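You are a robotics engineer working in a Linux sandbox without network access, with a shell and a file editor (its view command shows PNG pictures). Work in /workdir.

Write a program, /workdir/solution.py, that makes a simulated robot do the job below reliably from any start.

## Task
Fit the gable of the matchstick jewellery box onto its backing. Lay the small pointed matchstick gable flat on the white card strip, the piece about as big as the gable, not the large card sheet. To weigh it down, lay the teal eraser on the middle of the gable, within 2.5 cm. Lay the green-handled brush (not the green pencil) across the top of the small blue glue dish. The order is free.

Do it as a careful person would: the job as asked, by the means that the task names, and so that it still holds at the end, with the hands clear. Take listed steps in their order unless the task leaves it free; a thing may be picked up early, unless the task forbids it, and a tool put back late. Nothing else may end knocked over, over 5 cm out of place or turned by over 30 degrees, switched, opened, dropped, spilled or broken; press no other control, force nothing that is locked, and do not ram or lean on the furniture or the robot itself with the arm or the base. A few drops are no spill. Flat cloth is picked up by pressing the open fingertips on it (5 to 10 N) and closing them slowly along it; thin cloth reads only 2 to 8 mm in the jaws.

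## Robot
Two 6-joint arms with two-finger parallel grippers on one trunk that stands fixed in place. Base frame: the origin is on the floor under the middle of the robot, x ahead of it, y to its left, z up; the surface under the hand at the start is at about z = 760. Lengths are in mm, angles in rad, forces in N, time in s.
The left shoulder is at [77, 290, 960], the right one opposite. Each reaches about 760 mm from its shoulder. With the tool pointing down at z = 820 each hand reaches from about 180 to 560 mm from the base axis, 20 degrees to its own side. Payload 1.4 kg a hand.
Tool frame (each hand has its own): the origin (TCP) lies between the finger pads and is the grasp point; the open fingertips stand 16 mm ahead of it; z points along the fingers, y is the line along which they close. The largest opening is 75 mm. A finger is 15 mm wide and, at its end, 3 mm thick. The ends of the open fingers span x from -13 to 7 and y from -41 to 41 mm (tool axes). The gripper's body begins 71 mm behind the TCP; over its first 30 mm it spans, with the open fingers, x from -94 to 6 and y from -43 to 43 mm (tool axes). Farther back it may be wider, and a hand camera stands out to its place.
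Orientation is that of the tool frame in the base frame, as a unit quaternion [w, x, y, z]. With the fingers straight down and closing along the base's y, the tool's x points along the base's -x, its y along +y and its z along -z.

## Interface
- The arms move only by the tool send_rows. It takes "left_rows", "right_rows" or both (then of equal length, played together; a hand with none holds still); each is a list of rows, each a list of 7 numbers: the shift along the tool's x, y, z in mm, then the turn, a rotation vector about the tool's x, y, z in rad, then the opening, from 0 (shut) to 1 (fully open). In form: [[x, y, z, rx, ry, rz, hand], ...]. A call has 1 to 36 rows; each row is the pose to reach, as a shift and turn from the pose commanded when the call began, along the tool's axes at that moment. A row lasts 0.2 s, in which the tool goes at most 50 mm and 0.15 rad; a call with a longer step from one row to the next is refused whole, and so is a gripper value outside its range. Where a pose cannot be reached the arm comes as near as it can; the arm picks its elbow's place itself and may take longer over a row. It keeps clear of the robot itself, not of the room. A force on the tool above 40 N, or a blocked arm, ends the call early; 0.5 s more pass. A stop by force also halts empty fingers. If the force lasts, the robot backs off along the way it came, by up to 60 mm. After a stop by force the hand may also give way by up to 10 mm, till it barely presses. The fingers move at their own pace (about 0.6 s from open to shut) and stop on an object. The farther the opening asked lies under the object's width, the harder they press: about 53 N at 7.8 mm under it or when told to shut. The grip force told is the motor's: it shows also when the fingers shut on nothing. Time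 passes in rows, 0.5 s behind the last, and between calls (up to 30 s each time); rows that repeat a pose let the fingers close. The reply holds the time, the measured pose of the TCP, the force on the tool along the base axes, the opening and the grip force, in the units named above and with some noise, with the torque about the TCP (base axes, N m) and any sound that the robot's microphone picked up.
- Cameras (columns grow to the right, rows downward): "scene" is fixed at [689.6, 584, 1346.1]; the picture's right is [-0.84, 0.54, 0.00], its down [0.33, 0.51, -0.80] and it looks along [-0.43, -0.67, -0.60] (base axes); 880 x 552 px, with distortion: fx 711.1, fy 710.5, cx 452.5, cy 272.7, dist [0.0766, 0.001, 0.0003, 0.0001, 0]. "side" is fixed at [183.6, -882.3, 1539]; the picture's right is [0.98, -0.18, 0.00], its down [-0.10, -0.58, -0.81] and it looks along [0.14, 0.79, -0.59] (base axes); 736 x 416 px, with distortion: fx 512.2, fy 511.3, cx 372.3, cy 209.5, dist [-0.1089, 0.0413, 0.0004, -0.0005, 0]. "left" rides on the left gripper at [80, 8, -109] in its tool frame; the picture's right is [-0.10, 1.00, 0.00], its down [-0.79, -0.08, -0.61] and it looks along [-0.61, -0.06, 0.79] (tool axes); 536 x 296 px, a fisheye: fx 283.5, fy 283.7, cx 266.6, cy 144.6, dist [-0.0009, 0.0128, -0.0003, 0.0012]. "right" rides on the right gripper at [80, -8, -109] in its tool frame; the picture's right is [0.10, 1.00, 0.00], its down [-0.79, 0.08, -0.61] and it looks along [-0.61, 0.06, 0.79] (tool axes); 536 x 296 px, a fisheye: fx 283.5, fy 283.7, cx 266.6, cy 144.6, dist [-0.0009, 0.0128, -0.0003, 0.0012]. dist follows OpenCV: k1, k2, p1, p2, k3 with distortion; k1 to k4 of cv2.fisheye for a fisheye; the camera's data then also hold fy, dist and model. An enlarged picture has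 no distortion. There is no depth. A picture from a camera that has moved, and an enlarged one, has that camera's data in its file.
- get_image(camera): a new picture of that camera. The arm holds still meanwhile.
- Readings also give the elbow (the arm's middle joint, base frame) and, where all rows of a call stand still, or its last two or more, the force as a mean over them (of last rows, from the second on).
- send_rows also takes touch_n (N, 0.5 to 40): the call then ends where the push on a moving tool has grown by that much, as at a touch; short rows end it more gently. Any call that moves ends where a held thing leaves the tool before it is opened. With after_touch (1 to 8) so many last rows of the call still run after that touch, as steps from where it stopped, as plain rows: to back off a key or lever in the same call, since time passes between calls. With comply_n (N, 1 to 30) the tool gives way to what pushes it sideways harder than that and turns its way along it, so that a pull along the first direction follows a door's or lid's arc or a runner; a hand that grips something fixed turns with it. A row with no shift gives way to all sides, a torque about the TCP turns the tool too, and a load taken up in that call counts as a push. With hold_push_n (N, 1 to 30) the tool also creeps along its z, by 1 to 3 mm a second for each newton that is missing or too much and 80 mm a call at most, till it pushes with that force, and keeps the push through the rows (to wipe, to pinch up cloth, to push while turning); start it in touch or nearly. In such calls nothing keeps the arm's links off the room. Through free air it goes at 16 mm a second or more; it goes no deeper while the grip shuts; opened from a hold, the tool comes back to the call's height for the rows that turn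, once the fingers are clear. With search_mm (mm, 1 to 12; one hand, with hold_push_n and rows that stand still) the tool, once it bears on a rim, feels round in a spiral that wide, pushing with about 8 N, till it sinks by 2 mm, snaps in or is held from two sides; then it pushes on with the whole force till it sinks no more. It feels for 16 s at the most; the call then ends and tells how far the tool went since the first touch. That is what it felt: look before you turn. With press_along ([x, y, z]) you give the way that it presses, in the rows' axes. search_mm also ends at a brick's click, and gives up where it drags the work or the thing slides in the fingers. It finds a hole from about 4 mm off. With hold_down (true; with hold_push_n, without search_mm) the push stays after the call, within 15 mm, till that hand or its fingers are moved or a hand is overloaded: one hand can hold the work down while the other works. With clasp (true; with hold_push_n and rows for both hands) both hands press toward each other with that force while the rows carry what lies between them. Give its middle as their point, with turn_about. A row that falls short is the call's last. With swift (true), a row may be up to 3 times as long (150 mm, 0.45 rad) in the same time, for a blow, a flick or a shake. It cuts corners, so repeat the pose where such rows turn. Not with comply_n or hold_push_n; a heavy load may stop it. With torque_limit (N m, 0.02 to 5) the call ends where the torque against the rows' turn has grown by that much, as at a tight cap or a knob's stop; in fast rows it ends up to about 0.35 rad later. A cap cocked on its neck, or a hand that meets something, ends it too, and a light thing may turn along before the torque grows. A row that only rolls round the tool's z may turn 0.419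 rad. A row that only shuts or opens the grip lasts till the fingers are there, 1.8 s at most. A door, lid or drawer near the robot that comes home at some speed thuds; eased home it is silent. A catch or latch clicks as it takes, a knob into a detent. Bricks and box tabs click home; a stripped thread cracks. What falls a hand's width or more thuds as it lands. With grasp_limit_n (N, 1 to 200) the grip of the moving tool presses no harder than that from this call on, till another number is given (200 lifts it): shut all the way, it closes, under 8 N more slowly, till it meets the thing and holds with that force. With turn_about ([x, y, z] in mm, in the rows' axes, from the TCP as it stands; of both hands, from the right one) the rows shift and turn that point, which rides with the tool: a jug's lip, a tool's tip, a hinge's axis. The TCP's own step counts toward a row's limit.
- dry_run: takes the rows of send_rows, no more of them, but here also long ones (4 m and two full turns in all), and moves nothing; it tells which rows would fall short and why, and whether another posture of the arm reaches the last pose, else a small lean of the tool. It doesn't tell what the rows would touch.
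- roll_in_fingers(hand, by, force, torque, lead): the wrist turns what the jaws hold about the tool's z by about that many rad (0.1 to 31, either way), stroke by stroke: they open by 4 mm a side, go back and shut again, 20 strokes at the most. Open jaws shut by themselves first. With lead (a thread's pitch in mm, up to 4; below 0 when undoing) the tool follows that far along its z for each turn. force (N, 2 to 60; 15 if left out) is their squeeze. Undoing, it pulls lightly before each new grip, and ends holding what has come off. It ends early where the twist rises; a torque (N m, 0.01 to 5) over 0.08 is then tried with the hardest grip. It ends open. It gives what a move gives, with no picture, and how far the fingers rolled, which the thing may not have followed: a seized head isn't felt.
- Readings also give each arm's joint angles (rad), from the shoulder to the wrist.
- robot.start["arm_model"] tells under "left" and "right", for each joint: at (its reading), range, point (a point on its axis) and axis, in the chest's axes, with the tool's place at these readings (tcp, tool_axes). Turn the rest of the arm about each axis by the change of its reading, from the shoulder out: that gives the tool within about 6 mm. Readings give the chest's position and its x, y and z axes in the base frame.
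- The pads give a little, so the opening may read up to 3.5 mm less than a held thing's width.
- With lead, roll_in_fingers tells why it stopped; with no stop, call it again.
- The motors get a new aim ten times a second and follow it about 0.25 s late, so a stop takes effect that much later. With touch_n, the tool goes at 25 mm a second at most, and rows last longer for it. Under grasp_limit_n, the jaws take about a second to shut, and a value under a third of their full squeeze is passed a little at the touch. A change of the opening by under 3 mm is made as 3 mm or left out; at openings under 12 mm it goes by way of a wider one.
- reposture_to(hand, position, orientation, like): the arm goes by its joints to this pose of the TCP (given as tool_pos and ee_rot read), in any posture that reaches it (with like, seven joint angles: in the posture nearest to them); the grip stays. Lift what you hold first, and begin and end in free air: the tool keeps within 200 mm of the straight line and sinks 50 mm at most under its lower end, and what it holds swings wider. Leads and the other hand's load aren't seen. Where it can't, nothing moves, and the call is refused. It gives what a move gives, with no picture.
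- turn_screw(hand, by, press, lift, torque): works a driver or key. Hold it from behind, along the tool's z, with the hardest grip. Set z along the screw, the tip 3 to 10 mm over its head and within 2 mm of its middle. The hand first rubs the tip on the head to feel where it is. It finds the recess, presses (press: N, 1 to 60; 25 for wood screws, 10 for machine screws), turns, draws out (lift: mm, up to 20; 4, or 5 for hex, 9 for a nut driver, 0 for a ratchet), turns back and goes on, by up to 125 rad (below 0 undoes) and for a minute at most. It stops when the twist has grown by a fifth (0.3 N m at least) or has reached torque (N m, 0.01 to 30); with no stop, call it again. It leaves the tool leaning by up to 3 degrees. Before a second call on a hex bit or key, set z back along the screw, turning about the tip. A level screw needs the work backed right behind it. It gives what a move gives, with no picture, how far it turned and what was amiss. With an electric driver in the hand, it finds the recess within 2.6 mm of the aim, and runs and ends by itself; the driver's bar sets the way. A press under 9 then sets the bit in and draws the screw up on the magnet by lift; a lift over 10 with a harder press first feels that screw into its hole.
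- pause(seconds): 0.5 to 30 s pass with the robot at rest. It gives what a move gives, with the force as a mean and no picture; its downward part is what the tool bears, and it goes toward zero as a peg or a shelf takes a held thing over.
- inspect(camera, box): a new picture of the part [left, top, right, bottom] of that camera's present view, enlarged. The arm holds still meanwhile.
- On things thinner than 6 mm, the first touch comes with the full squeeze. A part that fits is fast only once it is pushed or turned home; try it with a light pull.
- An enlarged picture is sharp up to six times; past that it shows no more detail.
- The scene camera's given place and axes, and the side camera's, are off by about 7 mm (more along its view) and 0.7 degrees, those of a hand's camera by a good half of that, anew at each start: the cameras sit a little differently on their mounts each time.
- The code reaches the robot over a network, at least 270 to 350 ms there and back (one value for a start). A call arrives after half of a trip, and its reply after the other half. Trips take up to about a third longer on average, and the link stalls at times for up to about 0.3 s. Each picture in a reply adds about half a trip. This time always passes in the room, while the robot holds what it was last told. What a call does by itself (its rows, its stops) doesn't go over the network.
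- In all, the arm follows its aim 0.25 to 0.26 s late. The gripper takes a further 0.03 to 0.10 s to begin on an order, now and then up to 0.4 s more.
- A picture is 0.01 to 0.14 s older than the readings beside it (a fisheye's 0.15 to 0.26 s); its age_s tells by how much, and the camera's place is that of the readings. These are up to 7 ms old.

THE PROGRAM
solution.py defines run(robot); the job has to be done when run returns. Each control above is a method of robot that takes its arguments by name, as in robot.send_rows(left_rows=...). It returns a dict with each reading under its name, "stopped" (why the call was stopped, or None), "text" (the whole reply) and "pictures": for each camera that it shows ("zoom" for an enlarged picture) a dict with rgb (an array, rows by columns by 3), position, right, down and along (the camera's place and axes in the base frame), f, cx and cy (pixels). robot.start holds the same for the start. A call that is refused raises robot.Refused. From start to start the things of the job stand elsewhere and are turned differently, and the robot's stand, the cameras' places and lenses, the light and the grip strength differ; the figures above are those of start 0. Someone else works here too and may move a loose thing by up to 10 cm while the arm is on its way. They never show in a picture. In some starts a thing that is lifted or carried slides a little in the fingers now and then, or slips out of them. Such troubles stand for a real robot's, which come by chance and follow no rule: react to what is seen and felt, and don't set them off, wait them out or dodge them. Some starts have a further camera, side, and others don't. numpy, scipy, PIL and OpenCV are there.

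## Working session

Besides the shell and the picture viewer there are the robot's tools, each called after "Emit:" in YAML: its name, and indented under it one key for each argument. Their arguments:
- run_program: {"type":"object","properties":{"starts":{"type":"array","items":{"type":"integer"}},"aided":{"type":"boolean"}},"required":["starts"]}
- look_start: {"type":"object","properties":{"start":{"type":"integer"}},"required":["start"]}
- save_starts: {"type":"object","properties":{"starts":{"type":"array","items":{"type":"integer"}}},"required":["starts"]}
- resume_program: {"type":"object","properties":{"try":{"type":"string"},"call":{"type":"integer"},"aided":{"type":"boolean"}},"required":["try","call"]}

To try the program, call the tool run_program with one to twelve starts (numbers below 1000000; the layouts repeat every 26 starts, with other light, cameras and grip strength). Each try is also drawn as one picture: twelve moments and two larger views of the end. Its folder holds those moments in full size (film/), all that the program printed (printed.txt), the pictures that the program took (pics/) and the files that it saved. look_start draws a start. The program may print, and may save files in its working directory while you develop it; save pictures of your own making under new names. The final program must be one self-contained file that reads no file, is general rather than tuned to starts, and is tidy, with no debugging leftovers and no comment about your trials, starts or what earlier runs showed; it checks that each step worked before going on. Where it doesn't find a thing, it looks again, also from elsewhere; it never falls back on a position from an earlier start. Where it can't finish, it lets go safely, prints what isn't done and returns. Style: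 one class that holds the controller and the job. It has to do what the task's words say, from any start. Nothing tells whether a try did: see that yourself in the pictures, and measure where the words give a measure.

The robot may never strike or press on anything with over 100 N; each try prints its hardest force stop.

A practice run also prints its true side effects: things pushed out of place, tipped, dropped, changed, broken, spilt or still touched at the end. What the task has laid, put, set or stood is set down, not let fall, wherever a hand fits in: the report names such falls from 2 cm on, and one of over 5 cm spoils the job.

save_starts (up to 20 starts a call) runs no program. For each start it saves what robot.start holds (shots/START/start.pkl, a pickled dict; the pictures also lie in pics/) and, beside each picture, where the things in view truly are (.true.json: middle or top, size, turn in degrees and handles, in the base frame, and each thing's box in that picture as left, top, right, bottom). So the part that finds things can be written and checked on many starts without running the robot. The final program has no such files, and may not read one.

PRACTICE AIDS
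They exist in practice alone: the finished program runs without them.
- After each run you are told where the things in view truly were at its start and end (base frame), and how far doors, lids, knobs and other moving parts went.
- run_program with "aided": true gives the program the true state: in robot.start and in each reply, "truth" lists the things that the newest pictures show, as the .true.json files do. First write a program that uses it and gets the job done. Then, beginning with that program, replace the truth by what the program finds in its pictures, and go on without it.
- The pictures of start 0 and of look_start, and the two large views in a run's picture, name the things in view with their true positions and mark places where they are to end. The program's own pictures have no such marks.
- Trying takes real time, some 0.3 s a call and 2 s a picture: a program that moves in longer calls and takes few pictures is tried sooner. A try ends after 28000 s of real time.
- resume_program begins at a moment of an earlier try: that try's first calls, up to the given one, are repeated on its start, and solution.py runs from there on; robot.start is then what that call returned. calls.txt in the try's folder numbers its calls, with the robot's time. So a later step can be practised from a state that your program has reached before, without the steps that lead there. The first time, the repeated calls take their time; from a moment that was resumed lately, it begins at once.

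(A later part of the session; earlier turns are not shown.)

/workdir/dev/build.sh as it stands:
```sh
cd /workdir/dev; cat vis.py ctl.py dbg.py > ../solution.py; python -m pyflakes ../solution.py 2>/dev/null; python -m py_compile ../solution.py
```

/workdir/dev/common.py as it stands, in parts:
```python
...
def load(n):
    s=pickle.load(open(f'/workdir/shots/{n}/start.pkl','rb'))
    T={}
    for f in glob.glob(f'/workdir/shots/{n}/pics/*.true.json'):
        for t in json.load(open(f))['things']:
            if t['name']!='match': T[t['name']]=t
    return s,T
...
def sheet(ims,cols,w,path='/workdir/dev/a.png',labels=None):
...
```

Emit:
run_program:
  starts: [100,101,102,103,104,105,106,107,108,109,110,111]

```text
start 100: the program ran to its end; ended at 264 s after 178 calls; force stops 0; side effects: none; picture: runs/031_start100/film.png
truly, at the start (base frame, mm): matchstick gable middle [304.0, 1.0, 762.0], turned -51.0 degrees; card strip middle [400.0, 50.0, 760.0], its own corners [[364.0, 64.0, 760.0], [368.0, 27.0, 760.0], [436.0, 35.0, 760.0], [432.0, 72.0, 760.0]], 100% lying open; eraser middle [368.0, 137.0, 766.0], turned -90.0 degrees; glue brush middle [361.0, -193.0, 764.0], turned -3.0 degrees; glue dish middle [566.0, -165.0, 773.0], turned -118.0 degrees; match middle [516.0, 251.0, 761.0], turned -66.0 degrees; match middle [530.0, 240.0, 761.0], turned -71.0 degrees; match middle [526.0, 256.0, 764.0], turned 33.0 degrees; match middle [556.0, 224.0, 761.0], turned -43.0 degrees; long matchstick panel middle [588.0, 12.0, 763.0], turned -90.0 degrees; match middle [536.0, 268.0, 761.0], turned 113.0 degrees; match middle [521.0, 286.0, 761.0], turned -92.0 degrees; match middle [536.0, 273.0, 764.0], turned 7.0 degrees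; match middle [574.0, 240.0, 761.0], turned 106.0 degrees; match middle [587.0, 224.0, 761.0], turned -114.0 degrees; match middle [533.0, 301.0, 761.0], turned -79.0 degrees
truly, at the end (base frame, mm): matchstick gable middle [398.0, 48.0, 762.0], turned -97.0 degrees; card strip middle [399.0, 50.0, 760.0], its own corners [[363.0, 64.0, 760.0], [368.0, 27.0, 760.0], [435.0, 37.0, 760.0], [430.0, 73.0, 760.0]], 100% lying open; eraser middle [398.0, 50.0, 769.0], turned 6.0 degrees; glue brush middle [558.0, -164.0, 790.0], turned -1.0 degrees; glue dish middle [566.0, -165.0, 773.0], turned -118.0 degrees; match middle [516.0, 326.0, 761.0], turned -88.0 degrees; match middle [521.0, 286.0, 761.0], turned -92.0 degrees; match middle [516.0, 251.0, 761.0], turned -66.0 degrees; match middle [535.0, 324.0, 764.0], turned 64.0 degrees; match middle [536.0, 315.0, 764.0], turned 65.0 degrees; match middle [533.0, 301.0, 761.0], turned -79.0 degrees; match middle [526.0, 256.0, 764.0], turned 33.0 degrees; match middle [536.0, 273.0, 764.0], turned 7.0 degrees; match middle [544.0, 327.0, 761.0], turned 94.0 degrees; match middle [536.0, 268.0, 761.0], turned 113.0 degrees; matchbox middle [545.0, 395.0, 767.0], turned 8.0 degrees
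eraser: the eraser is not in the fingers
Done: the brush on the dish.
Done: the gable on the card.
Done: the eraser on the gable.

start 101: the program ran to its end; ended at 257 s after 172 calls; force stops 0; side effects: none; picture: runs/031_start101/film.png
truly, at the start (base frame, mm): matchstick gable middle [400.0, -124.0, 762.0], turned 55.0 degrees; card strip middle [450.0, 100.0, 760.0], its own corners [[414.0, 114.0, 760.0], [418.0, 77.0, 760.0], [486.0, 85.0, 760.0], [482.0, 122.0, 760.0]], 100% lying open; eraser middle [453.0, 32.0, 766.0], turned -90.0 degrees; glue brush middle [439.0, -29.0, 764.0], turned 7.0 degrees; glue dish middle [558.0, -123.0, 773.0], turned -28.0 degrees; long matchstick panel middle [638.0, 62.0, 763.0], turned -90.0 degrees
truly, at the end (base frame, mm): matchstick gable middle [450.0, 103.0, 762.0], turned 85.0 degrees; card strip middle [450.0, 100.0, 760.0], its own corners [[414.0, 114.0, 760.0], [418.0, 77.0, 760.0], [486.0, 86.0, 760.0], [481.0, 122.0, 760.0]], 100% lying open; eraser middle [445.0, 102.0, 769.0], turned 9.0 degrees; glue brush middle [554.0, -132.0, 790.0], turned 60.0 degrees; glue dish middle [558.0, -123.0, 773.0], turned -27.0 degrees; match middle [566.0, 376.0, 761.0], turned -88.0 degrees; match middle [566.0, 301.0, 761.0], turned -66.0 degrees; match middle [571.0, 336.0, 761.0], turned -92.0 degrees; match middle [576.0, 306.0, 764.0], turned 33.0 degrees; match middle [583.0, 351.0, 761.0], turned -79.0 degrees; match middle [580.0, 290.0, 761.0], turned -71.0 degrees; match middle [586.0, 323.0, 764.0], turned 7.0 degrees; match middle [585.0, 374.0, 764.0], turned 64.0 degrees; match middle [586.0, 365.0, 764.0], turned 65.0 degrees; match middle [586.0, 318.0, 761.0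], turned 113.0 degrees; match middle [594.0, 377.0, 761.0], turned 94.0 degrees
truly, parts that move: blue matchbox tray slides from 0 (shut) to 40 (open) mm: 0 at the start, 0 to 0 on the way, 0 at the end; green matchbox tray slides from 0 (shut) to 40 (open) mm: 0 at the start, 0 to 0 on the way, 0 at the end; purple matchbox tray slides from 0 (shut) to 40 (open) mm: 0 at the start, 0 to 0 on the way, 0 at the end; tweezer leg turns from 0 (shut) to 4 (open) degrees: -0 at the start, -0 to -0 on the way, -0 at the end
Done: the brush on the dish.
Done: the gable on the card.
Done: the eraser on the gable.

start 102: the program ran to its end; ended at 268 s after 186 calls; force stops 0; side effects: none; picture: runs/031_start102/film.png
truly, at the start (base frame, mm): matchstick gable middle [293.0, 46.0, 762.0], turned 84.0 degrees; card strip middle [400.0, 100.0, 760.0], its own corners [[364.0, 114.0, 760.0], [368.0, 77.0, 760.0], [436.0, 85.0, 760.0], [432.0, 122.0, 760.0]], 100% lying open; eraser middle [387.0, 250.0, 766.0], turned -90.0 degrees; glue brush middle [360.0, -123.0, 764.0], turned -128.0 degrees; glue dish middle [582.0, -135.0, 773.0], turned -109.0 degrees; varnish brush middle [602.0, -344.0, 766.0], turned -4.0 degrees; match middle [516.0, 301.0, 761.0], turned -66.0 degrees; match middle [530.0, 290.0, 761.0], turned -71.0 degrees; match middle [526.0, 306.0, 764.0], turned 33.0 degrees; long matchstick panel middle [588.0, 62.0, 763.0], turned -90.0 degrees; paint brush middle [596.0, -393.0, 765.0], turned 7.0 degrees; match middle [556.0, 274.0, 761.0], turned -43.0 degrees; match middle [521.0, 336.0, 761.0], turned -92.0 degrees; match middle [536.0, 318.0, 761.0], turned 113.0 degrees; match middle [536.0, 323.0, 764.0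], turned 7.0 degrees; match middle [533.0, 351.0, 761.0], turned -79.0 degrees
truly, at the end (base frame, mm): matchstick gable middle [405.0, 99.0, 762.0], turned 82.0 degrees; card strip middle [399.0, 102.0, 760.0], its own corners [[363.0, 116.0, 760.0], [368.0, 79.0, 760.0], [435.0, 88.0, 760.0], [430.0, 125.0, 760.0]], 100% lying open; eraser middle [404.0, 97.0, 769.0], turned -174.0 degrees; glue brush middle [588.0, -132.0, 790.0], turned -137.0 degrees; glue dish middle [582.0, -135.0, 773.0], turned -109.0 degrees; match middle [516.0, 376.0, 761.0], turned -88.0 degrees; match middle [516.0, 301.0, 761.0], turned -66.0 degrees; match middle [521.0, 336.0, 761.0], turned -92.0 degrees; match middle [526.0, 306.0, 764.0], turned 33.0 degrees; match middle [533.0, 351.0, 761.0], turned -79.0 degrees; match middle [530.0, 290.0, 761.0], turned -71.0 degrees; match middle [536.0, 323.0, 764.0], turned 7.0 degrees; match middle [536.0, 365.0, 764.0], turned 65.0 degrees; match middle [535.0, 374.0, 764.0], turned 64.0 degrees; match middle [536.0, 318.0, 761.0], turned 113.0 degrees; match middle [544.0, 377.0, 761.0], turned 94.0 degrees
gable: the gable is no longer under the hand
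Done: the brush on the dish.
Done: the gable on the card.
Done: the eraser on the gable.

start 103: the program ran to its end; ended at 313 s after 214 calls; force stops 0; side effects: none; picture: runs/031_start103/film.png
truly, at the start (base frame, mm): matchstick gable middle [383.0, 20.0, 762.0], turned 171.0 degrees; card strip middle [400.0, 150.0, 760.0], its own corners [[364.0, 164.0, 760.0], [369.0, 127.0, 760.0], [436.0, 135.0, 760.0], [432.0, 172.0, 760.0]], 100% lying open; eraser middle [471.0, 241.0, 766.0], turned -90.0 degrees; glue brush middle [313.0, -88.0, 764.0], turned 149.0 degrees; glue dish middle [558.0, -176.0, 773.0], turned 122.0 degrees; long matchstick panel middle [588.0, 112.0, 763.0], turned -90.0 degrees; match middle [516.0, 351.0, 761.0], turned -66.0 degrees; match middle [530.0, 340.0, 761.0], turned -71.0 degrees; match middle [556.0, 324.0, 761.0], turned -43.0 degrees; match middle [526.0, 356.0, 764.0], turned 33.0 degrees; match middle [536.0, 368.0, 761.0], turned 113.0 degrees; match middle [536.0, 373.0, 764.0], turned 7.0 degrees; match middle [521.0, 386.0, 761.0], turned -92.0 degrees; match middle [587.0, 324.0, 761.0], turned -114.0 degrees; match middle [574.0, 340.0, 761.0], turned 106.0 degrees; match middle [578.0, 347.0, 764.0], turned 84.0 degrees
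truly, at the end (base frame, mm): matchstick gable middle [397.0, 152.0, 762.0], turned -98.0 degrees; card strip middle [400.0, 150.0, 760.0], its own corners [[364.0, 165.0, 760.0], [368.0, 128.0, 760.0], [436.0, 135.0, 760.0], [432.0, 172.0, 760.0]], 100% lying open; eraser middle [397.0, 153.0, 769.0], turned -175.0 degrees; glue brush middle [560.0, -180.0, 790.0], turned 119.0 degrees; glue dish middle [558.0, -176.0, 773.0], turned 122.0 degrees; match middle [516.0, 351.0, 761.0], turned -66.0 degrees; match middle [526.0, 356.0, 764.0], turned 33.0 degrees; match middle [521.0, 386.0, 761.0], turned -92.0 degrees; match middle [530.0, 340.0, 761.0], turned -71.0 degrees; match middle [516.0, 426.0, 761.0], turned -88.0 degrees; match middle [536.0, 373.0, 764.0], turned 7.0 degrees; match middle [536.0, 368.0, 761.0], turned 113.0 degrees; match middle [533.0, 401.0, 761.0], turned -79.0 degrees; match middle [536.0, 415.0, 764.0], turned 65.0 degrees; match middle [535.0, 424.0, 764.0], turned 64.0 degrees; match middle [552.0, 387.0, 761.0], turned 91.0 degrees
truly, parts that move: tweezer leg turns from 0 (shut) to 4 (open) degrees: -0 at the start, -0 to -0 on the way, -0 at the end
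gable: the gable is no longer under the hand
eraser: the eraser is not in the fingers
Done: the brush on the dish.
Done: the gable on the card.
Done: the eraser on the gable.

start 104: the program ran to its end; ended at 247 s after 165 calls; force stops 0; side effects: none; picture: runs/031_start104/film.png
truly, at the start (base frame, mm): matchstick gable middle [337.0, -10.0, 762.0], turned 124.0 degrees; card strip middle [400.0, 100.0, 760.0], its own corners [[364.0, 114.0, 760.0], [368.0, 77.0, 760.0], [436.0, 85.0, 760.0], [432.0, 122.0, 760.0]], 100% lying open; eraser middle [403.0, 249.0, 766.0], turned -90.0 degrees; glue brush middle [341.0, -133.0, 764.0], turned 137.0 degrees; glue dish middle [496.0, -140.0, 773.0], turned 27.0 degrees; match middle [516.0, 301.0, 761.0], turned -66.0 degrees; match middle [530.0, 290.0, 761.0], turned -71.0 degrees; match middle [526.0, 306.0, 764.0], turned 33.0 degrees; match middle [556.0, 274.0, 761.0], turned -43.0 degrees; long matchstick panel middle [588.0, 62.0, 763.0], turned -90.0 degrees; varnish brush middle [602.0, -344.0, 766.0], turned -4.0 degrees; match middle [536.0, 318.0, 761.0], turned 113.0 degrees; match middle [521.0, 336.0, 761.0], turned -92.0 degrees; match middle [536.0, 323.0, 764.0], turned 7.0 degrees; match middle [574.0, 290.0, 761.0], turned 106.0 degrees; match middle [587.0, 274.0, 761.0], turned -114.0 degrees
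truly, at the end (base frame, mm): matchstick gable middle [401.0, 100.0, 762.0], turned 85.0 degrees; card strip middle [401.0, 99.0, 760.0], its own corners [[365.0, 113.0, 760.0], [370.0, 76.0, 760.0], [438.0, 85.0, 760.0], [433.0, 122.0, 760.0]], 100% lying open; eraser middle [399.0, 97.0, 769.0], turned -172.0 degrees; glue brush middle [498.0, -139.0, 790.0], turned 136.0 degrees; glue dish middle [496.0, -140.0, 773.0], turned 27.0 degrees; match middle [516.0, 376.0, 761.0], turned -88.0 degrees; match middle [516.0, 301.0, 761.0], turned -66.0 degrees; match middle [521.0, 336.0, 761.0], turned -92.0 degrees; match middle [526.0, 306.0, 764.0], turned 33.0 degrees; match middle [533.0, 351.0, 761.0], turned -79.0 degrees; match middle [536.0, 365.0, 764.0], turned 65.0 degrees; match middle [535.0, 374.0, 764.0], turned 64.0 degrees; match middle [536.0, 323.0, 764.0], turned 7.0 degrees; match middle [530.0, 290.0, 761.0], turned -71.0 degrees; match middle [536.0, 318.0, 761.0], turned 113.0 degrees; match middle [544.0, 377.0, 761.0], turned 94.0 degrees
Done: the brush on the dish.
Done: the gable on the card.
Done: the eraser on the gable.

start 105: the program ran to its end; ended at 442 s after 302 calls; force stops 0; side effects: none; picture: runs/031_start105/film.png
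truly, at the start (base frame, mm): matchstick gable middle [299.0, -75.0, 762.0], turned -77.0 degrees; card strip middle [400.0, 100.0, 760.0], its own corners [[364.0, 114.0, 760.0], [368.0, 77.0, 760.0], [436.0, 85.0, 760.0], [432.0, 122.0, 760.0]], 100% lying open; eraser middle [435.0, 230.0, 766.0], turned -90.0 degrees; glue brush middle [385.0, -215.0, 764.0], turned 132.0 degrees; glue dish middle [572.0, -182.0, 773.0], turned -180.0 degrees; long matchstick panel middle [588.0, 62.0, 763.0], turned -90.0 degrees; match middle [516.0, 301.0, 761.0], turned -66.0 degrees; match middle [530.0, 290.0, 761.0], turned -71.0 degrees; match middle [526.0, 306.0, 764.0], turned 33.0 degrees; match middle [556.0, 274.0, 761.0], turned -43.0 degrees; match middle [521.0, 336.0, 761.0], turned -92.0 degrees; match middle [536.0, 323.0, 764.0], turned 7.0 degrees; match middle [587.0, 274.0, 761.0], turned -114.0 degrees; match middle [578.0, 297.0, 764.0], turned 84.0 degrees; match middle [533.0, 351.0, 761.0], turned -79.0 degrees; varnish brush middle [602.0, -344.0, 766.0], turned -4.0 degrees
truly, at the end (base frame, mm): matchstick gable middle [399.0, 95.0, 762.0], turned -95.0 degrees; card strip middle [401.0, 94.0, 760.0], its own corners [[366.0, 108.0, 760.0], [370.0, 71.0, 760.0], [437.0, 79.0, 760.0], [433.0, 116.0, 760.0]], 100% lying open; eraser middle [403.0, 97.0, 769.0], turned -172.0 degrees; glue brush middle [575.0, -182.0, 790.0], turned 151.0 degrees; glue dish middle [572.0, -182.0, 773.0], turned -180.0 degrees; match middle [516.0, 376.0, 761.0], turned -88.0 degrees; match middle [516.0, 301.0, 761.0], turned -66.0 degrees; match middle [521.0, 336.0, 761.0], turned -92.0 degrees; match middle [526.0, 306.0, 764.0], turned 33.0 degrees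; match middle [533.0, 351.0, 761.0], turned -79.0 degrees; match middle [536.0, 323.0, 764.0], turned 7.0 degrees; match middle [530.0, 290.0, 761.0], turned -71.0 degrees; match middle [536.0, 365.0, 764.0], turned 65.0 degrees; match middle [535.0, 374.0, 764.0], turned 64.0 degrees; match middle [536.0, 318.0, 761.0], turned 113.0 degrees; match middle [544.0, 377.0, 761.0], turned 94.0 degrees
Done: the brush on the dish.
Done: the gable on the card.
Done: the eraser on the gable.

start 106: the program ran to its end; ended at 242 s after 163 calls; force stops 0; side effects: none; picture: runs/031_start106/film.png
truly, at the start (base frame, mm): matchstick gable middle [282.0, 0.0, 762.0], turned -103.0 degrees; card strip middle [400.0, 150.0, 760.0], its own corners [[364.0, 164.0, 760.0], [369.0, 127.0, 760.0], [436.0, 135.0, 760.0], [432.0, 172.0, 760.0]], 100% lying open; eraser middle [463.0, 304.0, 766.0], turned -90.0 degrees; glue brush middle [424.0, 28.0, 764.0], turned 163.0 degrees; glue dish middle [562.0, -172.0, 773.0], turned -36.0 degrees; varnish brush middle [602.0, -294.0, 766.0], turned -4.0 degrees; paint brush middle [596.0, -343.0, 765.0], turned 7.0 degrees; match middle [516.0, 351.0, 761.0], turned -66.0 degrees; match middle [530.0, 340.0, 761.0], turned -71.0 degrees; match middle [526.0, 356.0, 764.0], turned 33.0 degrees; long matchstick panel middle [588.0, 112.0, 763.0], turned -90.0 degrees; match middle [556.0, 324.0, 761.0], turned -43.0 degrees; match middle [536.0, 368.0, 761.0], turned 113.0 degrees; match middle [521.0, 386.0, 761.0], turned -92.0 degrees; match middle [536.0, 373.0, 764.0], turned 7.0 degrees; match middle [574.0, 340.0, 761.0], turned 106.0 degrees
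truly, at the end (base frame, mm): matchstick gable middle [399.0, 150.0, 762.0], turned -94.0 degrees; card strip middle [402.0, 147.0, 760.0], its own corners [[366.0, 162.0, 760.0], [370.0, 125.0, 760.0], [437.0, 132.0, 760.0], [433.0, 169.0, 760.0]], 100% lying open; eraser middle [398.0, 152.0, 769.0], turned -171.0 degrees; glue brush middle [560.0, -173.0, 790.0], turned 164.0 degrees; glue dish middle [562.0, -172.0, 773.0], turned -36.0 degrees; match middle [516.0, 351.0, 761.0], turned -66.0 degrees; match middle [526.0, 356.0, 764.0], turned 33.0 degrees; match middle [521.0, 386.0, 761.0], turned -92.0 degrees; match middle [530.0, 340.0, 761.0], turned -71.0 degrees; match middle [516.0, 426.0, 761.0], turned -88.0 degrees; match middle [536.0, 368.0, 761.0], turned 113.0 degrees; match middle [536.0, 373.0, 764.0], turned 7.0 degrees; match middle [533.0, 401.0, 761.0], turned -79.0 degrees; match middle [536.0, 415.0, 764.0], turned 65.0 degrees; match middle [535.0, 424.0, 764.0], turned 64.0 degrees; match middle [552.0, 387.0, 761.0], turned 91.0 degrees
Done: the brush on the dish.
Done: the gable on the card.
Done: the eraser on the gable.

start 107: the program ran to its end; ended at 385 s after 262 calls; force stops 0; side effects: none; picture: runs/031_start107/film.png
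truly, at the start (base frame, mm): matchstick gable middle [286.0, -121.0, 762.0], turned -142.0 degrees; card strip middle [400.0, 100.0, 760.0], its own corners [[364.0, 114.0, 760.0], [368.0, 77.0, 760.0], [436.0, 85.0, 760.0], [432.0, 122.0, 760.0]], 100% lying open; eraser middle [399.0, 202.0, 766.0], turned -90.0 degrees; glue brush middle [376.0, -223.0, 764.0], turned 32.0 degrees; glue dish middle [561.0, -116.0, 773.0], turned 22.0 degrees; long matchstick panel middle [588.0, 62.0, 763.0], turned -90.0 degrees; match middle [516.0, 301.0, 761.0], turned -66.0 degrees; match middle [530.0, 290.0, 761.0], turned -71.0 degrees; match middle [526.0, 306.0, 764.0], turned 33.0 degrees; match middle [556.0, 274.0, 761.0], turned -43.0 degrees; match middle [536.0, 318.0, 761.0], turned 113.0 degrees; match middle [536.0, 323.0, 764.0], turned 7.0 degrees; match middle [521.0, 336.0, 761.0], turned -92.0 degrees; match middle [574.0, 290.0, 761.0], turned 106.0 degrees; match middle [587.0, 274.0, 761.0], turned -114.0 degrees; match middle [578.0, 297.0, 764.0], turned 84.0 degrees
truly, at the end (base frame, mm): matchstick gable middle [397.0, 100.0, 762.0], turned -93.0 degrees; card strip middle [402.0, 94.0, 760.0], its own corners [[368.0, 111.0, 760.0], [369.0, 74.0, 760.0], [437.0, 77.0, 760.0], [435.0, 114.0, 760.0]], 100% lying open; eraser middle [397.0, 102.0, 769.0], turned -170.0 degrees; glue brush middle [536.0, -133.0, 791.0], turned 31.0 degrees; glue dish middle [561.0, -116.0, 773.0], turned 22.0 degrees; match middle [516.0, 376.0, 761.0], turned -88.0 degrees; match middle [516.0, 301.0, 761.0], turned -66.0 degrees; match middle [521.0, 336.0, 761.0], turned -92.0 degrees; match middle [526.0, 306.0, 764.0], turned 33.0 degrees; match middle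 [533.0, 351.0, 761.0], turned -79.0 degrees; match middle [530.0, 290.0, 761.0], turned -71.0 degrees; match middle [536.0, 323.0, 764.0], turned 7.0 degrees; match middle [536.0, 365.0, 764.0], turned 65.0 degrees; match middle [535.0, 374.0, 764.0], turned 64.0 degrees; match middle [536.0, 318.0, 761.0], turned 113.0 degrees; match middle [544.0, 377.0, 761.0], turned 94.0 degrees
brush: the brush is not in the fingers
eraser: the eraser is no longer under the hand
brush: the brush is not in the fingers
Done: the brush on the dish.
Done: the gable on the card.
Done: the eraser on the gable.

start 108: the program ran to its end; ended at 231 s after 155 calls; force stops 0; side effects: none; picture: runs/031_start108/film.png
truly, at the start (base frame, mm): matchstick gable middle [294.0, -84.0, 762.0], turned -58.0 degrees; card strip middle [400.0, 100.0, 760.0], its own corners [[364.0, 114.0, 760.0], [368.0, 77.0, 760.0], [436.0, 85.0, 760.0], [432.0, 122.0, 760.0]], 100% lying open; eraser middle [349.0, 163.0, 766.0], turned -90.0 degrees; glue brush middle [346.0, -127.0, 764.0], turned 90.0 degrees; glue dish middle [513.0, -104.0, 773.0], turned 57.0 degrees; long matchstick panel middle [588.0, 62.0, 763.0], turned -90.0 degrees; match middle [516.0, 301.0, 761.0], turned -66.0 degrees; match middle [530.0, 290.0, 761.0], turned -71.0 degrees; match middle [556.0, 274.0, 761.0], turned -43.0 degrees; match middle [526.0, 306.0, 764.0], turned 33.0 degrees; match middle [536.0, 318.0, 761.0], turned 113.0 degrees; match middle [536.0, 323.0, 764.0], turned 7.0 degrees; match middle [521.0, 336.0, 761.0], turned -92.0 degrees; varnish brush middle [602.0, -344.0, 766.0], turned -4.0 degrees; match middle [574.0, 290.0, 761.0], turned 106.0 degrees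; paint brush middle [596.0, -393.0, 765.0], turned 7.0 degrees
truly, at the end (base frame, mm): matchstick gable middle [399.0, 101.0, 762.0], turned -98.0 degrees; card strip middle [400.0, 102.0, 760.0], its own corners [[364.0, 116.0, 760.0], [369.0, 79.0, 760.0], [436.0, 88.0, 760.0], [431.0, 125.0, 760.0]], 100% lying open; eraser middle [399.0, 106.0, 769.0], turned 5.0 degrees; glue brush middle [516.0, -101.0, 790.0], turned 116.0 degrees; glue dish middle [513.0, -104.0, 773.0], turned 57.0 degrees; match middle [516.0, 376.0, 761.0], turned -88.0 degrees; match middle [516.0, 301.0, 761.0], turned -66.0 degrees; match middle [521.0, 336.0, 761.0], turned -92.0 degrees; match middle [526.0, 306.0, 764.0], turned 33.0 degrees; match middle [533.0, 351.0, 761.0], turned -79.0 degrees; match middle [536.0, 323.0, 764.0], turned 7.0 degrees; match middle [530.0, 290.0, 761.0], turned -71.0 degrees; match middle [536.0, 365.0, 764.0], turned 65.0 degrees; match middle [535.0, 374.0, 764.0], turned 64.0 degrees; match middle [536.0, 318.0, 761.0], turned 113.0 degrees; match middle [544.0, 377.0, 761.0], turned 94.0 degrees
Done: the brush on the dish.
Done: the gable on the card.
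Done: the eraser on the gable.

start 109: the program ran to its end; ended at 238 s after 168 calls; force stops 0; side effects: none; picture: runs/031_start109/film.png
truly, at the start (base frame, mm): matchstick gable middle [247.0, -120.0, 762.0], turned 42.0 degrees; card strip middle [350.0, 50.0, 760.0], its own corners [[314.0, 64.0, 760.0], [318.0, 27.0, 760.0], [386.0, 35.0, 760.0], [382.0, 72.0, 760.0]], 100% lying open; eraser middle [351.0, 211.0, 766.0], turned -90.0 degrees; glue brush middle [348.0, -218.0, 764.0], turned 101.0 degrees; glue dish middle [528.0, -178.0, 773.0], turned -118.0 degrees; long matchstick panel middle [538.0, 12.0, 763.0], turned -90.0 degrees; varnish brush middle [552.0, -394.0, 766.0], turned -4.0 degrees; match middle [466.0, 251.0, 761.0], turned -66.0 degrees; match middle [480.0, 240.0, 761.0], turned -71.0 degrees; match middle [476.0, 256.0, 764.0], turned 33.0 degrees; match middle [506.0, 224.0, 761.0], turned -43.0 degrees; paint brush middle [546.0, -443.0, 765.0], turned 7.0 degrees; match middle [486.0, 268.0, 761.0], turned 113.0 degrees; match middle [486.0, 273.0, 764.0], turned 7.0 degrees; match middle [471.0, 286.0, 761.0], turned -92.0 degrees; match middle [537.0, 224.0, 761.0], turned -114.0 degrees
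truly, at the end (base frame, mm): matchstick gable middle [354.0, 51.0, 762.0], turned 84.0 degrees; card strip middle [349.0, 48.0, 760.0], its own corners [[314.0, 64.0, 760.0], [317.0, 27.0, 760.0], [384.0, 32.0, 760.0], [382.0, 69.0, 760.0]], 100% lying open; eraser middle [353.0, 48.0, 769.0], turned -174.0 degrees; glue brush middle [529.0, -182.0, 790.0], turned 89.0 degrees; glue dish middle [528.0, -178.0, 773.0], turned -118.0 degrees; match middle [466.0, 326.0, 761.0], turned -88.0 degrees; match middle [471.0, 286.0, 761.0], turned -92.0 degrees; match middle [485.0, 324.0, 764.0], turned 64.0 degrees; match middle [486.0, 315.0, 764.0], turned 65.0 degrees; match middle [483.0, 301.0, 761.0], turned -79.0 degrees; match middle [466.0, 251.0, 761.0], turned -66.0 degrees; match middle [476.0, 256.0, 764.0], turned 33.0 degrees; match middle [494.0, 327.0, 761.0], turned 94.0 degrees; match middle [486.0, 273.0, 764.0], turned 7.0 degrees; matchbox middle [495.0, 395.0, 767.0], turned 8.0 degrees; match middle [486.0, 268.0, 761.0], turned 113.0 degrees
truly, parts that move: blue matchbox tray slides from 0 (shut) to 40 (open) mm: 0 at the start, 0 to 0 on the way, 0 at the end
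Done: the brush on the dish.
Done: the gable on the card.
Done: the eraser on the gable.

start 110: the program ran to its end; ended at 233 s after 162 calls; force stops 0; side effects: none; picture: runs/031_start110/film.png
truly, at the start (base frame, mm): matchstick gable middle [447.0, 41.0, 762.0], turned -91.0 degrees; card strip middle [400.0, 150.0, 760.0], its own corners [[364.0, 164.0, 760.0], [368.0, 128.0, 760.0], [436.0, 136.0, 760.0], [432.0, 172.0, 760.0]], 100% lying open; eraser middle [442.0, 310.0, 766.0], turned -90.0 degrees; glue brush middle [318.0, -94.0, 764.0], turned 112.0 degrees; glue dish middle [553.0, -39.0, 773.0], turned 90.0 degrees; match middle [516.0, 351.0, 761.0], turned -66.0 degrees; match middle [530.0, 340.0, 761.0], turned -71.0 degrees; long matchstick panel middle [588.0, 112.0, 763.0], turned -90.0 degrees; match middle [526.0, 356.0, 764.0], turned 33.0 degrees; match middle [556.0, 324.0, 761.0], turned -43.0 degrees; match middle [536.0, 369.0, 761.0], turned 113.0 degrees; match middle [536.0, 373.0, 764.0], turned 7.0 degrees; match middle [521.0, 386.0, 761.0], turned -92.0 degrees; match middle [533.0, 401.0, 761.0], turned -79.0 degrees; match middle [551.0, 387.0, 761.0], turned 91.0 degrees; match middle [516.0, 426.0, 761.0], turned -88.0 degrees
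truly, at the end (base frame, mm): matchstick gable middle [397.0, 150.0, 762.0], turned -98.0 degrees; card strip middle [400.0, 150.0, 760.0], its own corners [[364.0, 165.0, 760.0], [368.0, 128.0, 760.0], [436.0, 135.0, 760.0], [431.0, 172.0, 760.0]], 100% lying open; eraser middle [399.0, 151.0, 769.0], turned -173.0 degrees; glue brush middle [556.0, -34.0, 790.0], turned 47.0 degrees; glue dish middle [553.0, -39.0, 773.0], turned 90.0 degrees; match middle [516.0, 351.0, 761.0], turned -66.0 degrees; match middle [526.0, 356.0, 764.0], turned 33.0 degrees; match middle [521.0, 386.0, 761.0], turned -92.0 degrees; match middle [530.0, 340.0, 761.0], turned -71.0 degrees; match middle [516.0, 426.0, 761.0], turned -88.0 degrees; match middle [536.0, 369.0, 761.0], turned 113.0 degrees; match middle [536.0, 373.0, 764.0], turned 7.0 degrees; match middle [533.0, 401.0, 761.0], turned -79.0 degrees; match middle [536.0, 415.0, 764.0], turned 65.0 degrees; match middle [535.0, 424.0, 764.0], turned 65.0 degrees; match middle [551.0, 387.0, 761.0], turned 91.0 degrees
truly, parts that move: tweezer leg turns from 0 (shut) to 4 (open) degrees: -0 at the start, -0 to -0 on the way, -0 at the end
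Done: the brush on the dish.
Done: the gable on the card.
Done: the eraser on the gable.

start 111: the program ran to its end; ended at 222 s after 154 calls; force stops 0; side effects: none; picture: runs/031_start111/film.png
truly, at the start (base frame, mm): matchstick gable middle [304.0, -57.0, 762.0], turned 94.0 degrees; card strip middle [400.0, 100.0, 760.0], its own corners [[364.0, 114.0, 760.0], [368.0, 78.0, 760.0], [436.0, 86.0, 760.0], [432.0, 122.0, 760.0]], 100% lying open; eraser middle [455.0, 64.0, 766.0], turned -90.0 degrees; glue brush middle [436.0, -41.0, 764.0], turned -9.0 degrees; glue dish middle [517.0, -130.0, 773.0], turned -135.0 degrees; long matchstick panel middle [588.0, 62.0, 763.0], turned -90.0 degrees; varnish brush middle [602.0, -344.0, 766.0], turned -4.0 degrees; paint brush middle [596.0, -393.0, 765.0], turned 7.0 degrees
truly, at the end (base frame, mm): matchstick gable middle [403.0, 102.0, 762.0], turned 83.0 degrees; card strip middle [400.0, 100.0, 760.0], its own corners [[364.0, 114.0, 760.0], [368.0, 78.0, 760.0], [436.0, 86.0, 760.0], [431.0, 123.0, 760.0]], 100% lying open; eraser middle [398.0, 102.0, 769.0], turned 6.0 degrees; glue brush middle [513.0, -129.0, 790.0], turned -13.0 degrees; glue dish middle [517.0, -130.0, 773.0], turned -135.0 degrees; match middle [516.0, 301.0, 761.0], turned -66.0 degrees; match middle [516.0, 376.0, 761.0], turned -88.0 degrees; match middle [521.0, 336.0, 761.0], turned -92.0 degrees; match middle [526.0, 306.0, 764.0], turned 33.0 degrees; match middle [533.0, 351.0, 761.0], turned -79.0 degrees; match middle [530.0, 290.0, 761.0], turned -71.0 degrees; match middle [536.0, 323.0, 764.0], turned 7.0 degrees; match middle [536.0, 319.0, 761.0], turned 113.0 degrees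; match middle [536.0, 365.0, 764.0], turned 65.0 degrees; match middle [535.0, 374.0, 764.0], turned 65.0 degrees; match middle [544.0, 377.0, 761.0], turned 94.0 degrees
truly, parts that move: tweezer leg turns from 0 (shut) to 4 (open) degrees: -0 at the start, -0 to -0 on the way, -0 at the end; blue matchbox tray slides from 0 (shut) to 40 (open) mm: 0 at the start, 0 to 0 on the way, 0 at the end; green matchbox tray slides from 0 (shut) to 40 (open) mm: 0 at the start, 0 to 0 on the way, 0 at the end; purple matchbox tray slides from 0 (shut) to 40 (open) mm: 0 at the start, 0 to 0 on the way, 0 at the end
Done: the brush on the dish.
Done: the gable on the card.
Done: the eraser on the gable.
```

View /workdir/runs/031_start107/film.png

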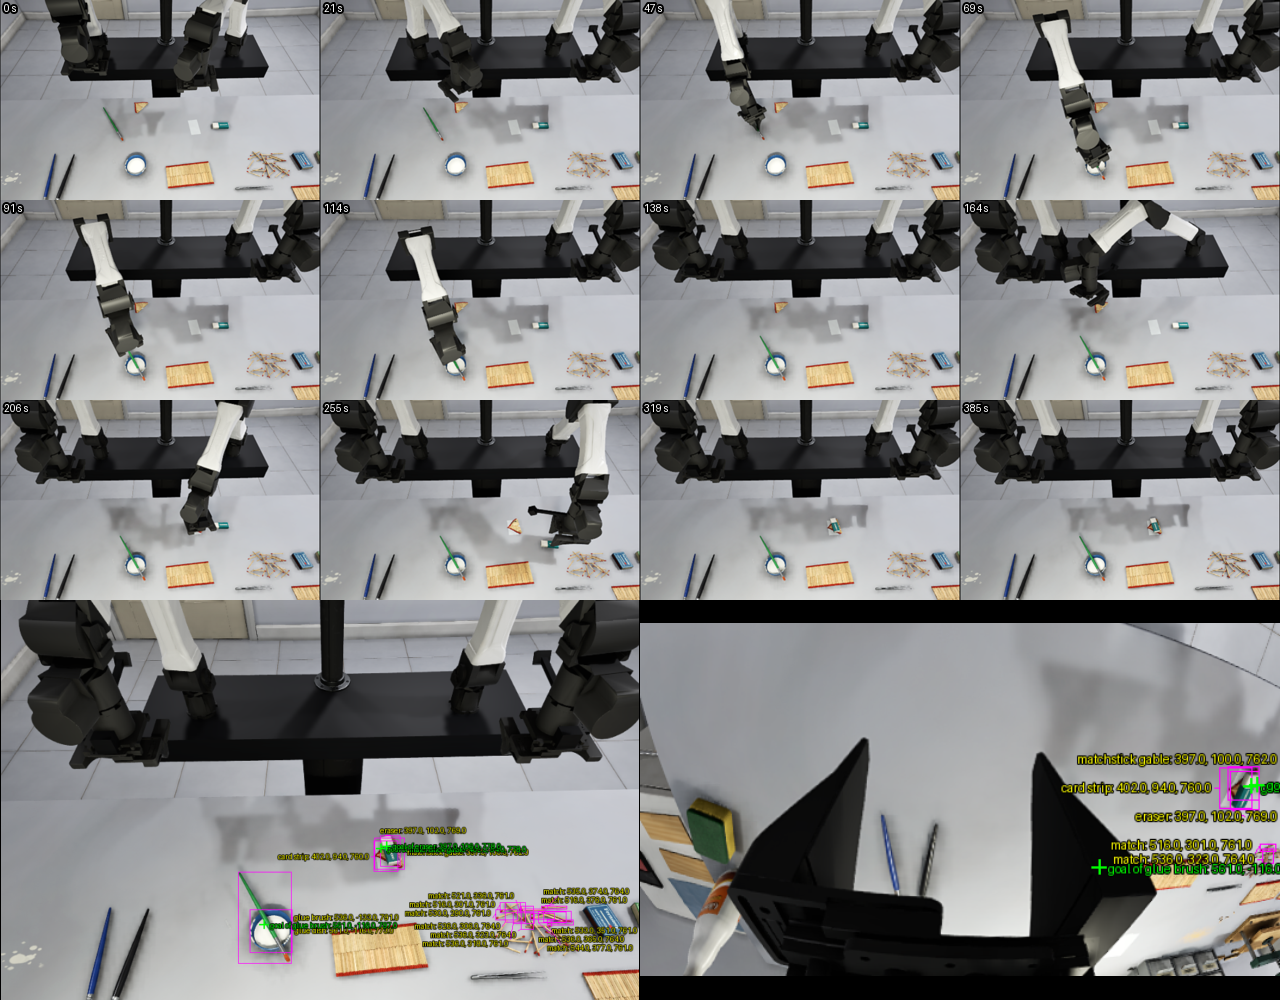

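```bash
cd /workdir/dev; sh build.sh; grep -n "^FAULT" ../solution.py
```

```text
1015:FAULT=''
```

Emit:
run_program:
  starts: [107,105]

```text
start 107: the program ran to its end; ended at 384 s after 265 calls; force stops 0; side effects: none; picture: runs/032_start107/film.png
truly, at the start (base frame, mm): matchstick gable middle [286.0, -121.0, 762.0], turned -142.0 degrees; card strip middle [400.0, 100.0, 760.0], its own corners [[364.0, 114.0, 760.0], [368.0, 77.0, 760.0], [436.0, 85.0, 760.0], [432.0, 122.0, 760.0]], 100% lying open; eraser middle [399.0, 202.0, 766.0], turned -90.0 degrees; glue brush middle [376.0, -223.0, 764.0], turned 32.0 degrees; glue dish middle [561.0, -116.0, 773.0], turned 22.0 degrees; long matchstick panel middle [588.0, 62.0, 763.0], turned -90.0 degrees; match middle [516.0, 301.0, 761.0], turned -66.0 degrees; match middle [530.0, 290.0, 761.0], turned -71.0 degrees; match middle [526.0, 306.0, 764.0], turned 33.0 degrees; match middle [556.0, 274.0, 761.0], turned -43.0 degrees; match middle [536.0, 318.0, 761.0], turned 113.0 degrees; match middle [536.0, 323.0, 764.0], turned 7.0 degrees; match middle [521.0, 336.0, 761.0], turned -92.0 degrees; match middle [574.0, 290.0, 761.0], turned 106.0 degrees; match middle [587.0, 274.0, 761.0], turned -114.0 degrees; match middle [578.0, 297.0, 764.0], turned 84.0 degrees
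truly, at the end (base frame, mm): matchstick gable middle [397.0, 99.0, 762.0], turned -95.0 degrees; card strip middle [400.0, 99.0, 760.0], its own corners [[364.0, 114.0, 760.0], [368.0, 77.0, 760.0], [436.0, 84.0, 760.0], [432.0, 121.0, 760.0]], 100% lying open; eraser middle [398.0, 99.0, 769.0], turned -177.0 degrees; glue brush middle [537.0, -131.0, 791.0], turned 31.0 degrees; glue dish middle [561.0, -116.0, 773.0], turned 22.0 degrees; match middle [516.0, 301.0, 761.0], turned -66.0 degrees; match middle [516.0, 376.0, 761.0], turned -88.0 degrees; match middle [521.0, 336.0, 761.0], turned -92.0 degrees; match middle [526.0, 306.0, 764.0], turned 33.0 degrees; match middle [533.0, 351.0, 761.0], turned -79.0 degrees; match middle [530.0, 290.0, 761.0], turned -71.0 degrees; match middle [536.0, 323.0, 764.0], turned 7.0 degrees; match middle [536.0, 318.0, 761.0], turned 113.0 degrees; match middle [536.0, 365.0, 764.0], turned 65.0 degrees; match middle [535.0, 374.0, 764.0], turned 64.0 degrees; match middle [544.0, 377.0, 761.0], turned 94.0 degrees
brush: the brush is not in the fingers
brush: the brush is not in the fingers

start 105: the program ran to its end; ended at 249 s after 172 calls; force stops 0; side effects: none; picture: runs/032_start105/film.png
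truly, at the start (base frame, mm): matchstick gable middle [299.0, -75.0, 762.0], turned -77.0 degrees; card strip middle [400.0, 100.0, 760.0], its own corners [[364.0, 114.0, 760.0], [368.0, 77.0, 760.0], [436.0, 85.0, 760.0], [432.0, 122.0, 760.0]], 100% lying open; eraser middle [435.0, 230.0, 766.0], turned -90.0 degrees; glue brush middle [385.0, -215.0, 764.0], turned 132.0 degrees; glue dish middle [572.0, -182.0, 773.0], turned -180.0 degrees; long matchstick panel middle [588.0, 62.0, 763.0], turned -90.0 degrees; match middle [516.0, 301.0, 761.0], turned -66.0 degrees; match middle [530.0, 290.0, 761.0], turned -71.0 degrees; match middle [526.0, 306.0, 764.0], turned 33.0 degrees; match middle [556.0, 274.0, 761.0], turned -43.0 degrees; match middle [521.0, 336.0, 761.0], turned -92.0 degrees; match middle [536.0, 323.0, 764.0], turned 7.0 degrees; match middle [587.0, 274.0, 761.0], turned -114.0 degrees; match middle [578.0, 297.0, 764.0], turned 84.0 degrees; match middle [533.0, 351.0, 761.0], turned -79.0 degrees; varnish brush middle [602.0, -344.0, 766.0], turned -4.0 degrees
truly, at the end (base frame, mm): matchstick gable middle [395.0, 99.0, 762.0], turned -97.0 degrees; card strip middle [400.0, 100.0, 760.0], its own corners [[364.0, 114.0, 760.0], [368.0, 77.0, 760.0], [436.0, 85.0, 760.0], [431.0, 122.0, 760.0]], 100% lying open; eraser middle [398.0, 99.0, 769.0], turned -177.0 degrees; glue brush middle [576.0, -182.0, 790.0], turned 151.0 degrees; glue dish middle [572.0, -182.0, 773.0], turned -180.0 degrees; match middle [516.0, 376.0, 761.0], turned -88.0 degrees; match middle [516.0, 301.0, 761.0], turned -66.0 degrees; match middle [521.0, 336.0, 761.0], turned -92.0 degrees; match middle [526.0, 306.0, 764.0], turned 33.0 degrees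; match middle [533.0, 351.0, 761.0], turned -79.0 degrees; match middle [535.0, 374.0, 764.0], turned 64.0 degrees; match middle [536.0, 365.0, 764.0], turned 65.0 degrees; match middle [536.0, 323.0, 764.0], turned 7.0 degrees; match middle [530.0, 290.0, 761.0], turned -71.0 degrees; match middle [536.0, 318.0, 761.0], turned 113.0 degrees; match middle [544.0, 377.0, 761.0], turned 94.0 degrees
```

```bash
cd /workdir/dev; grep "brush\|dish\|bear\|grip \|STOP\|release\|SOUND" ../runs/032_start107/notes.txt | grep -v "gable\|eraser" | awk '$1<175 || $1>300' | sed 's/ top=.*final/ final/; s/opening=28.0 //; s/cost=[0-9.]* //; s/  */ /g' | cut -c1-105 | head -64
```

```text
15 p8 find brush score=0.74 place=[ 379. -213. 32.]
15 p8 find dish score=0.81 place=[ 562. -107. -6.]
15 p8 plan brush right grip=[4. 0. 0.] pitch=30.0 goal=[ 562. -107. 30.] final=1.0
26 p11 spot brush 130 score=0.76 by=[ 2.3 -3.8 -2. ]
32 p12 spot brush 25 score=0.67 by=[19.7 0.2 1. ]
37 p13 spot brush 15 score=0.65 by=[-0.6 0.9 1. ]
42 p13 bear before=9.18 now=[ 4.9 1.5 9.5 -0.3] force=8.1
43 p13 bear before=9.52 now=[ 4.5 1.4 10.2 -0.1] force=9.6
48 p13 grip opening=6.6 sunk=-10.17 z=13.3
58 p14 spot dish 25 score=0.77 by=[ -1. -4.6 -24. ]
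62 p15 spot dish 15 score=0.8 by=[ 2.5 -1.4 -24. ]
66 p15 bear before=7.87 now=[2.3 0.4 2.5 0.6] force=2.0
68 p15 bear before=2.52 now=[5.2 1.5 2.3 0.6] force=3.8
69 p15 release sunk=-2.26 at=[5.1 1.6 2.6]
76 p16 spot brush 130 score=0.67 by=[-23.3 -0.4 0. ]
76 p16 spot dish 45 score=0.67 by=[ -2.4 1.8 -24. ]
76 p16 check brush offset=[ 7.8 -23.6 108. ]
76 p16 plan brush right grip=[-56. 0. 0.] pitch=0.0 goal=[400. 0. 45.] final=0.0
80 p17 spot brush 130 score=0.65 by=[-2.7 -0.7 0. ]
84 p18 spot brush 25 score=0.7 by=[-8.2 -2.2 -1. ]
91 p19 spot brush 15 score=0.71 by=[14.8 0.9 1. ]
97 p20 spot brush 15 score=0.72 by=[-8.6 -1.9 -1. ]
106 p21 spot brush 15 score=0.72 by=[-1.3 1.8 1. ]
114 p21 bear before=-1.96 now=[ 1.1 0.1 -10.5 0. ] force=3.3
115 p21 bear before=-10.46 now=[ 1.3 0.3 -11. 0.2] force=4.3
120 p21 grip opening=4.2 sunk=10.96 z=-37.66
120 p21 PRINT brush: the brush is not in the fingers
125 p21 bear before=0.0 now=[ 0. 0.1 -0.7 0. ] force=5.3
127 p21 bear before=-0.7 now=[ 0.2 -0.1 -0.7 -0. ] force=5.1
136 p22 find brush score=0.75 place=[ 529. -124. 31.]
142 p23 spot brush 130 score=0.68 by=[18.4 -6.4 0. ]
142 p23 spot dish 45 score=0.66 by=[ -0.3 -1.5 -24. ]
142 p23 check brush offset=[ 11.4 -10.4 133. ]
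174 p29 bear before=2.79 now=[-0.2 0.1 -1.8 0. ] force=3.4
309 p42 spot brush 130 score=0.66 by=[-9.3 2.1 0. ]
309 p42 spot dish 45 score=0.65 by=[ -1.5 -0.3 -24. ]
309 p42 check brush offset=[ 23.6 -9.5 157. ]
309 p42 plan brush right grip=[-56. 0. 0.] pitch=0.0 goal=[400. -60. 45.] final=0.0
313 p43 spot brush 130 score=0.65 by=[-0.7 -3.1 -1. ]
324 p44 spot brush 25 score=0.75 by=[-4.4 -2.6 0. ]
333 p45 spot brush 15 score=0.72 by=[-0.4 0.2 0. ]
341 p45 bear before=0.64 now=[ 0.6 -0. -10.6 0. ] force=2.9
342 p45 bear before=-10.56 now=[ 0.9 0.3 -11.1 0. ] force=5.2
347 p45 grip opening=4.2 sunk=11.06 z=-37.76
347 p45 PRINT brush: the brush is not in the fingers
352 p45 bear before=0.0 now=[ 0. 0.2 -0.3 0.1] force=3.7
354 p45 bear before=-0.3 now=[ 0. 0.2 -0.3 0.1] force=4.0
363 p46 find brush score=0.75 place=[ 529. -124. 31.]
369 p47 spot brush 130 score=0.68 by=[18.9 -5.5 -1. ]
369 p47 spot dish 45 score=0.64 by=[ 1.2 0.9 -24. ]
369 p47 check brush offset=[ 14.8 0.7 -180. ]
380 p51 PRINT Done: the brush on the dish.
```

```bash
cd /workdir/dev; python - <<'E'
import pickle,re
from common import sheet
ims=[];labs=[]
for r in ['032_start107','017_start70','017_start73','017_start68','017_start76','017_start74']:
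    P=pickle.load(open(f'../runs/{r}/pics.pkl','rb'))
    L=[l for l in open(f'../runs/{r}/notes.txt') if 'spot dish 25' in l][0]
    i=int(L.split()[1][1:]); ims.append(P[i]['rgb'][:,120:420]); labs.append(r[4:])
sheet(ims,3,450,labels=labs)
E
```

```text
(no output)
```

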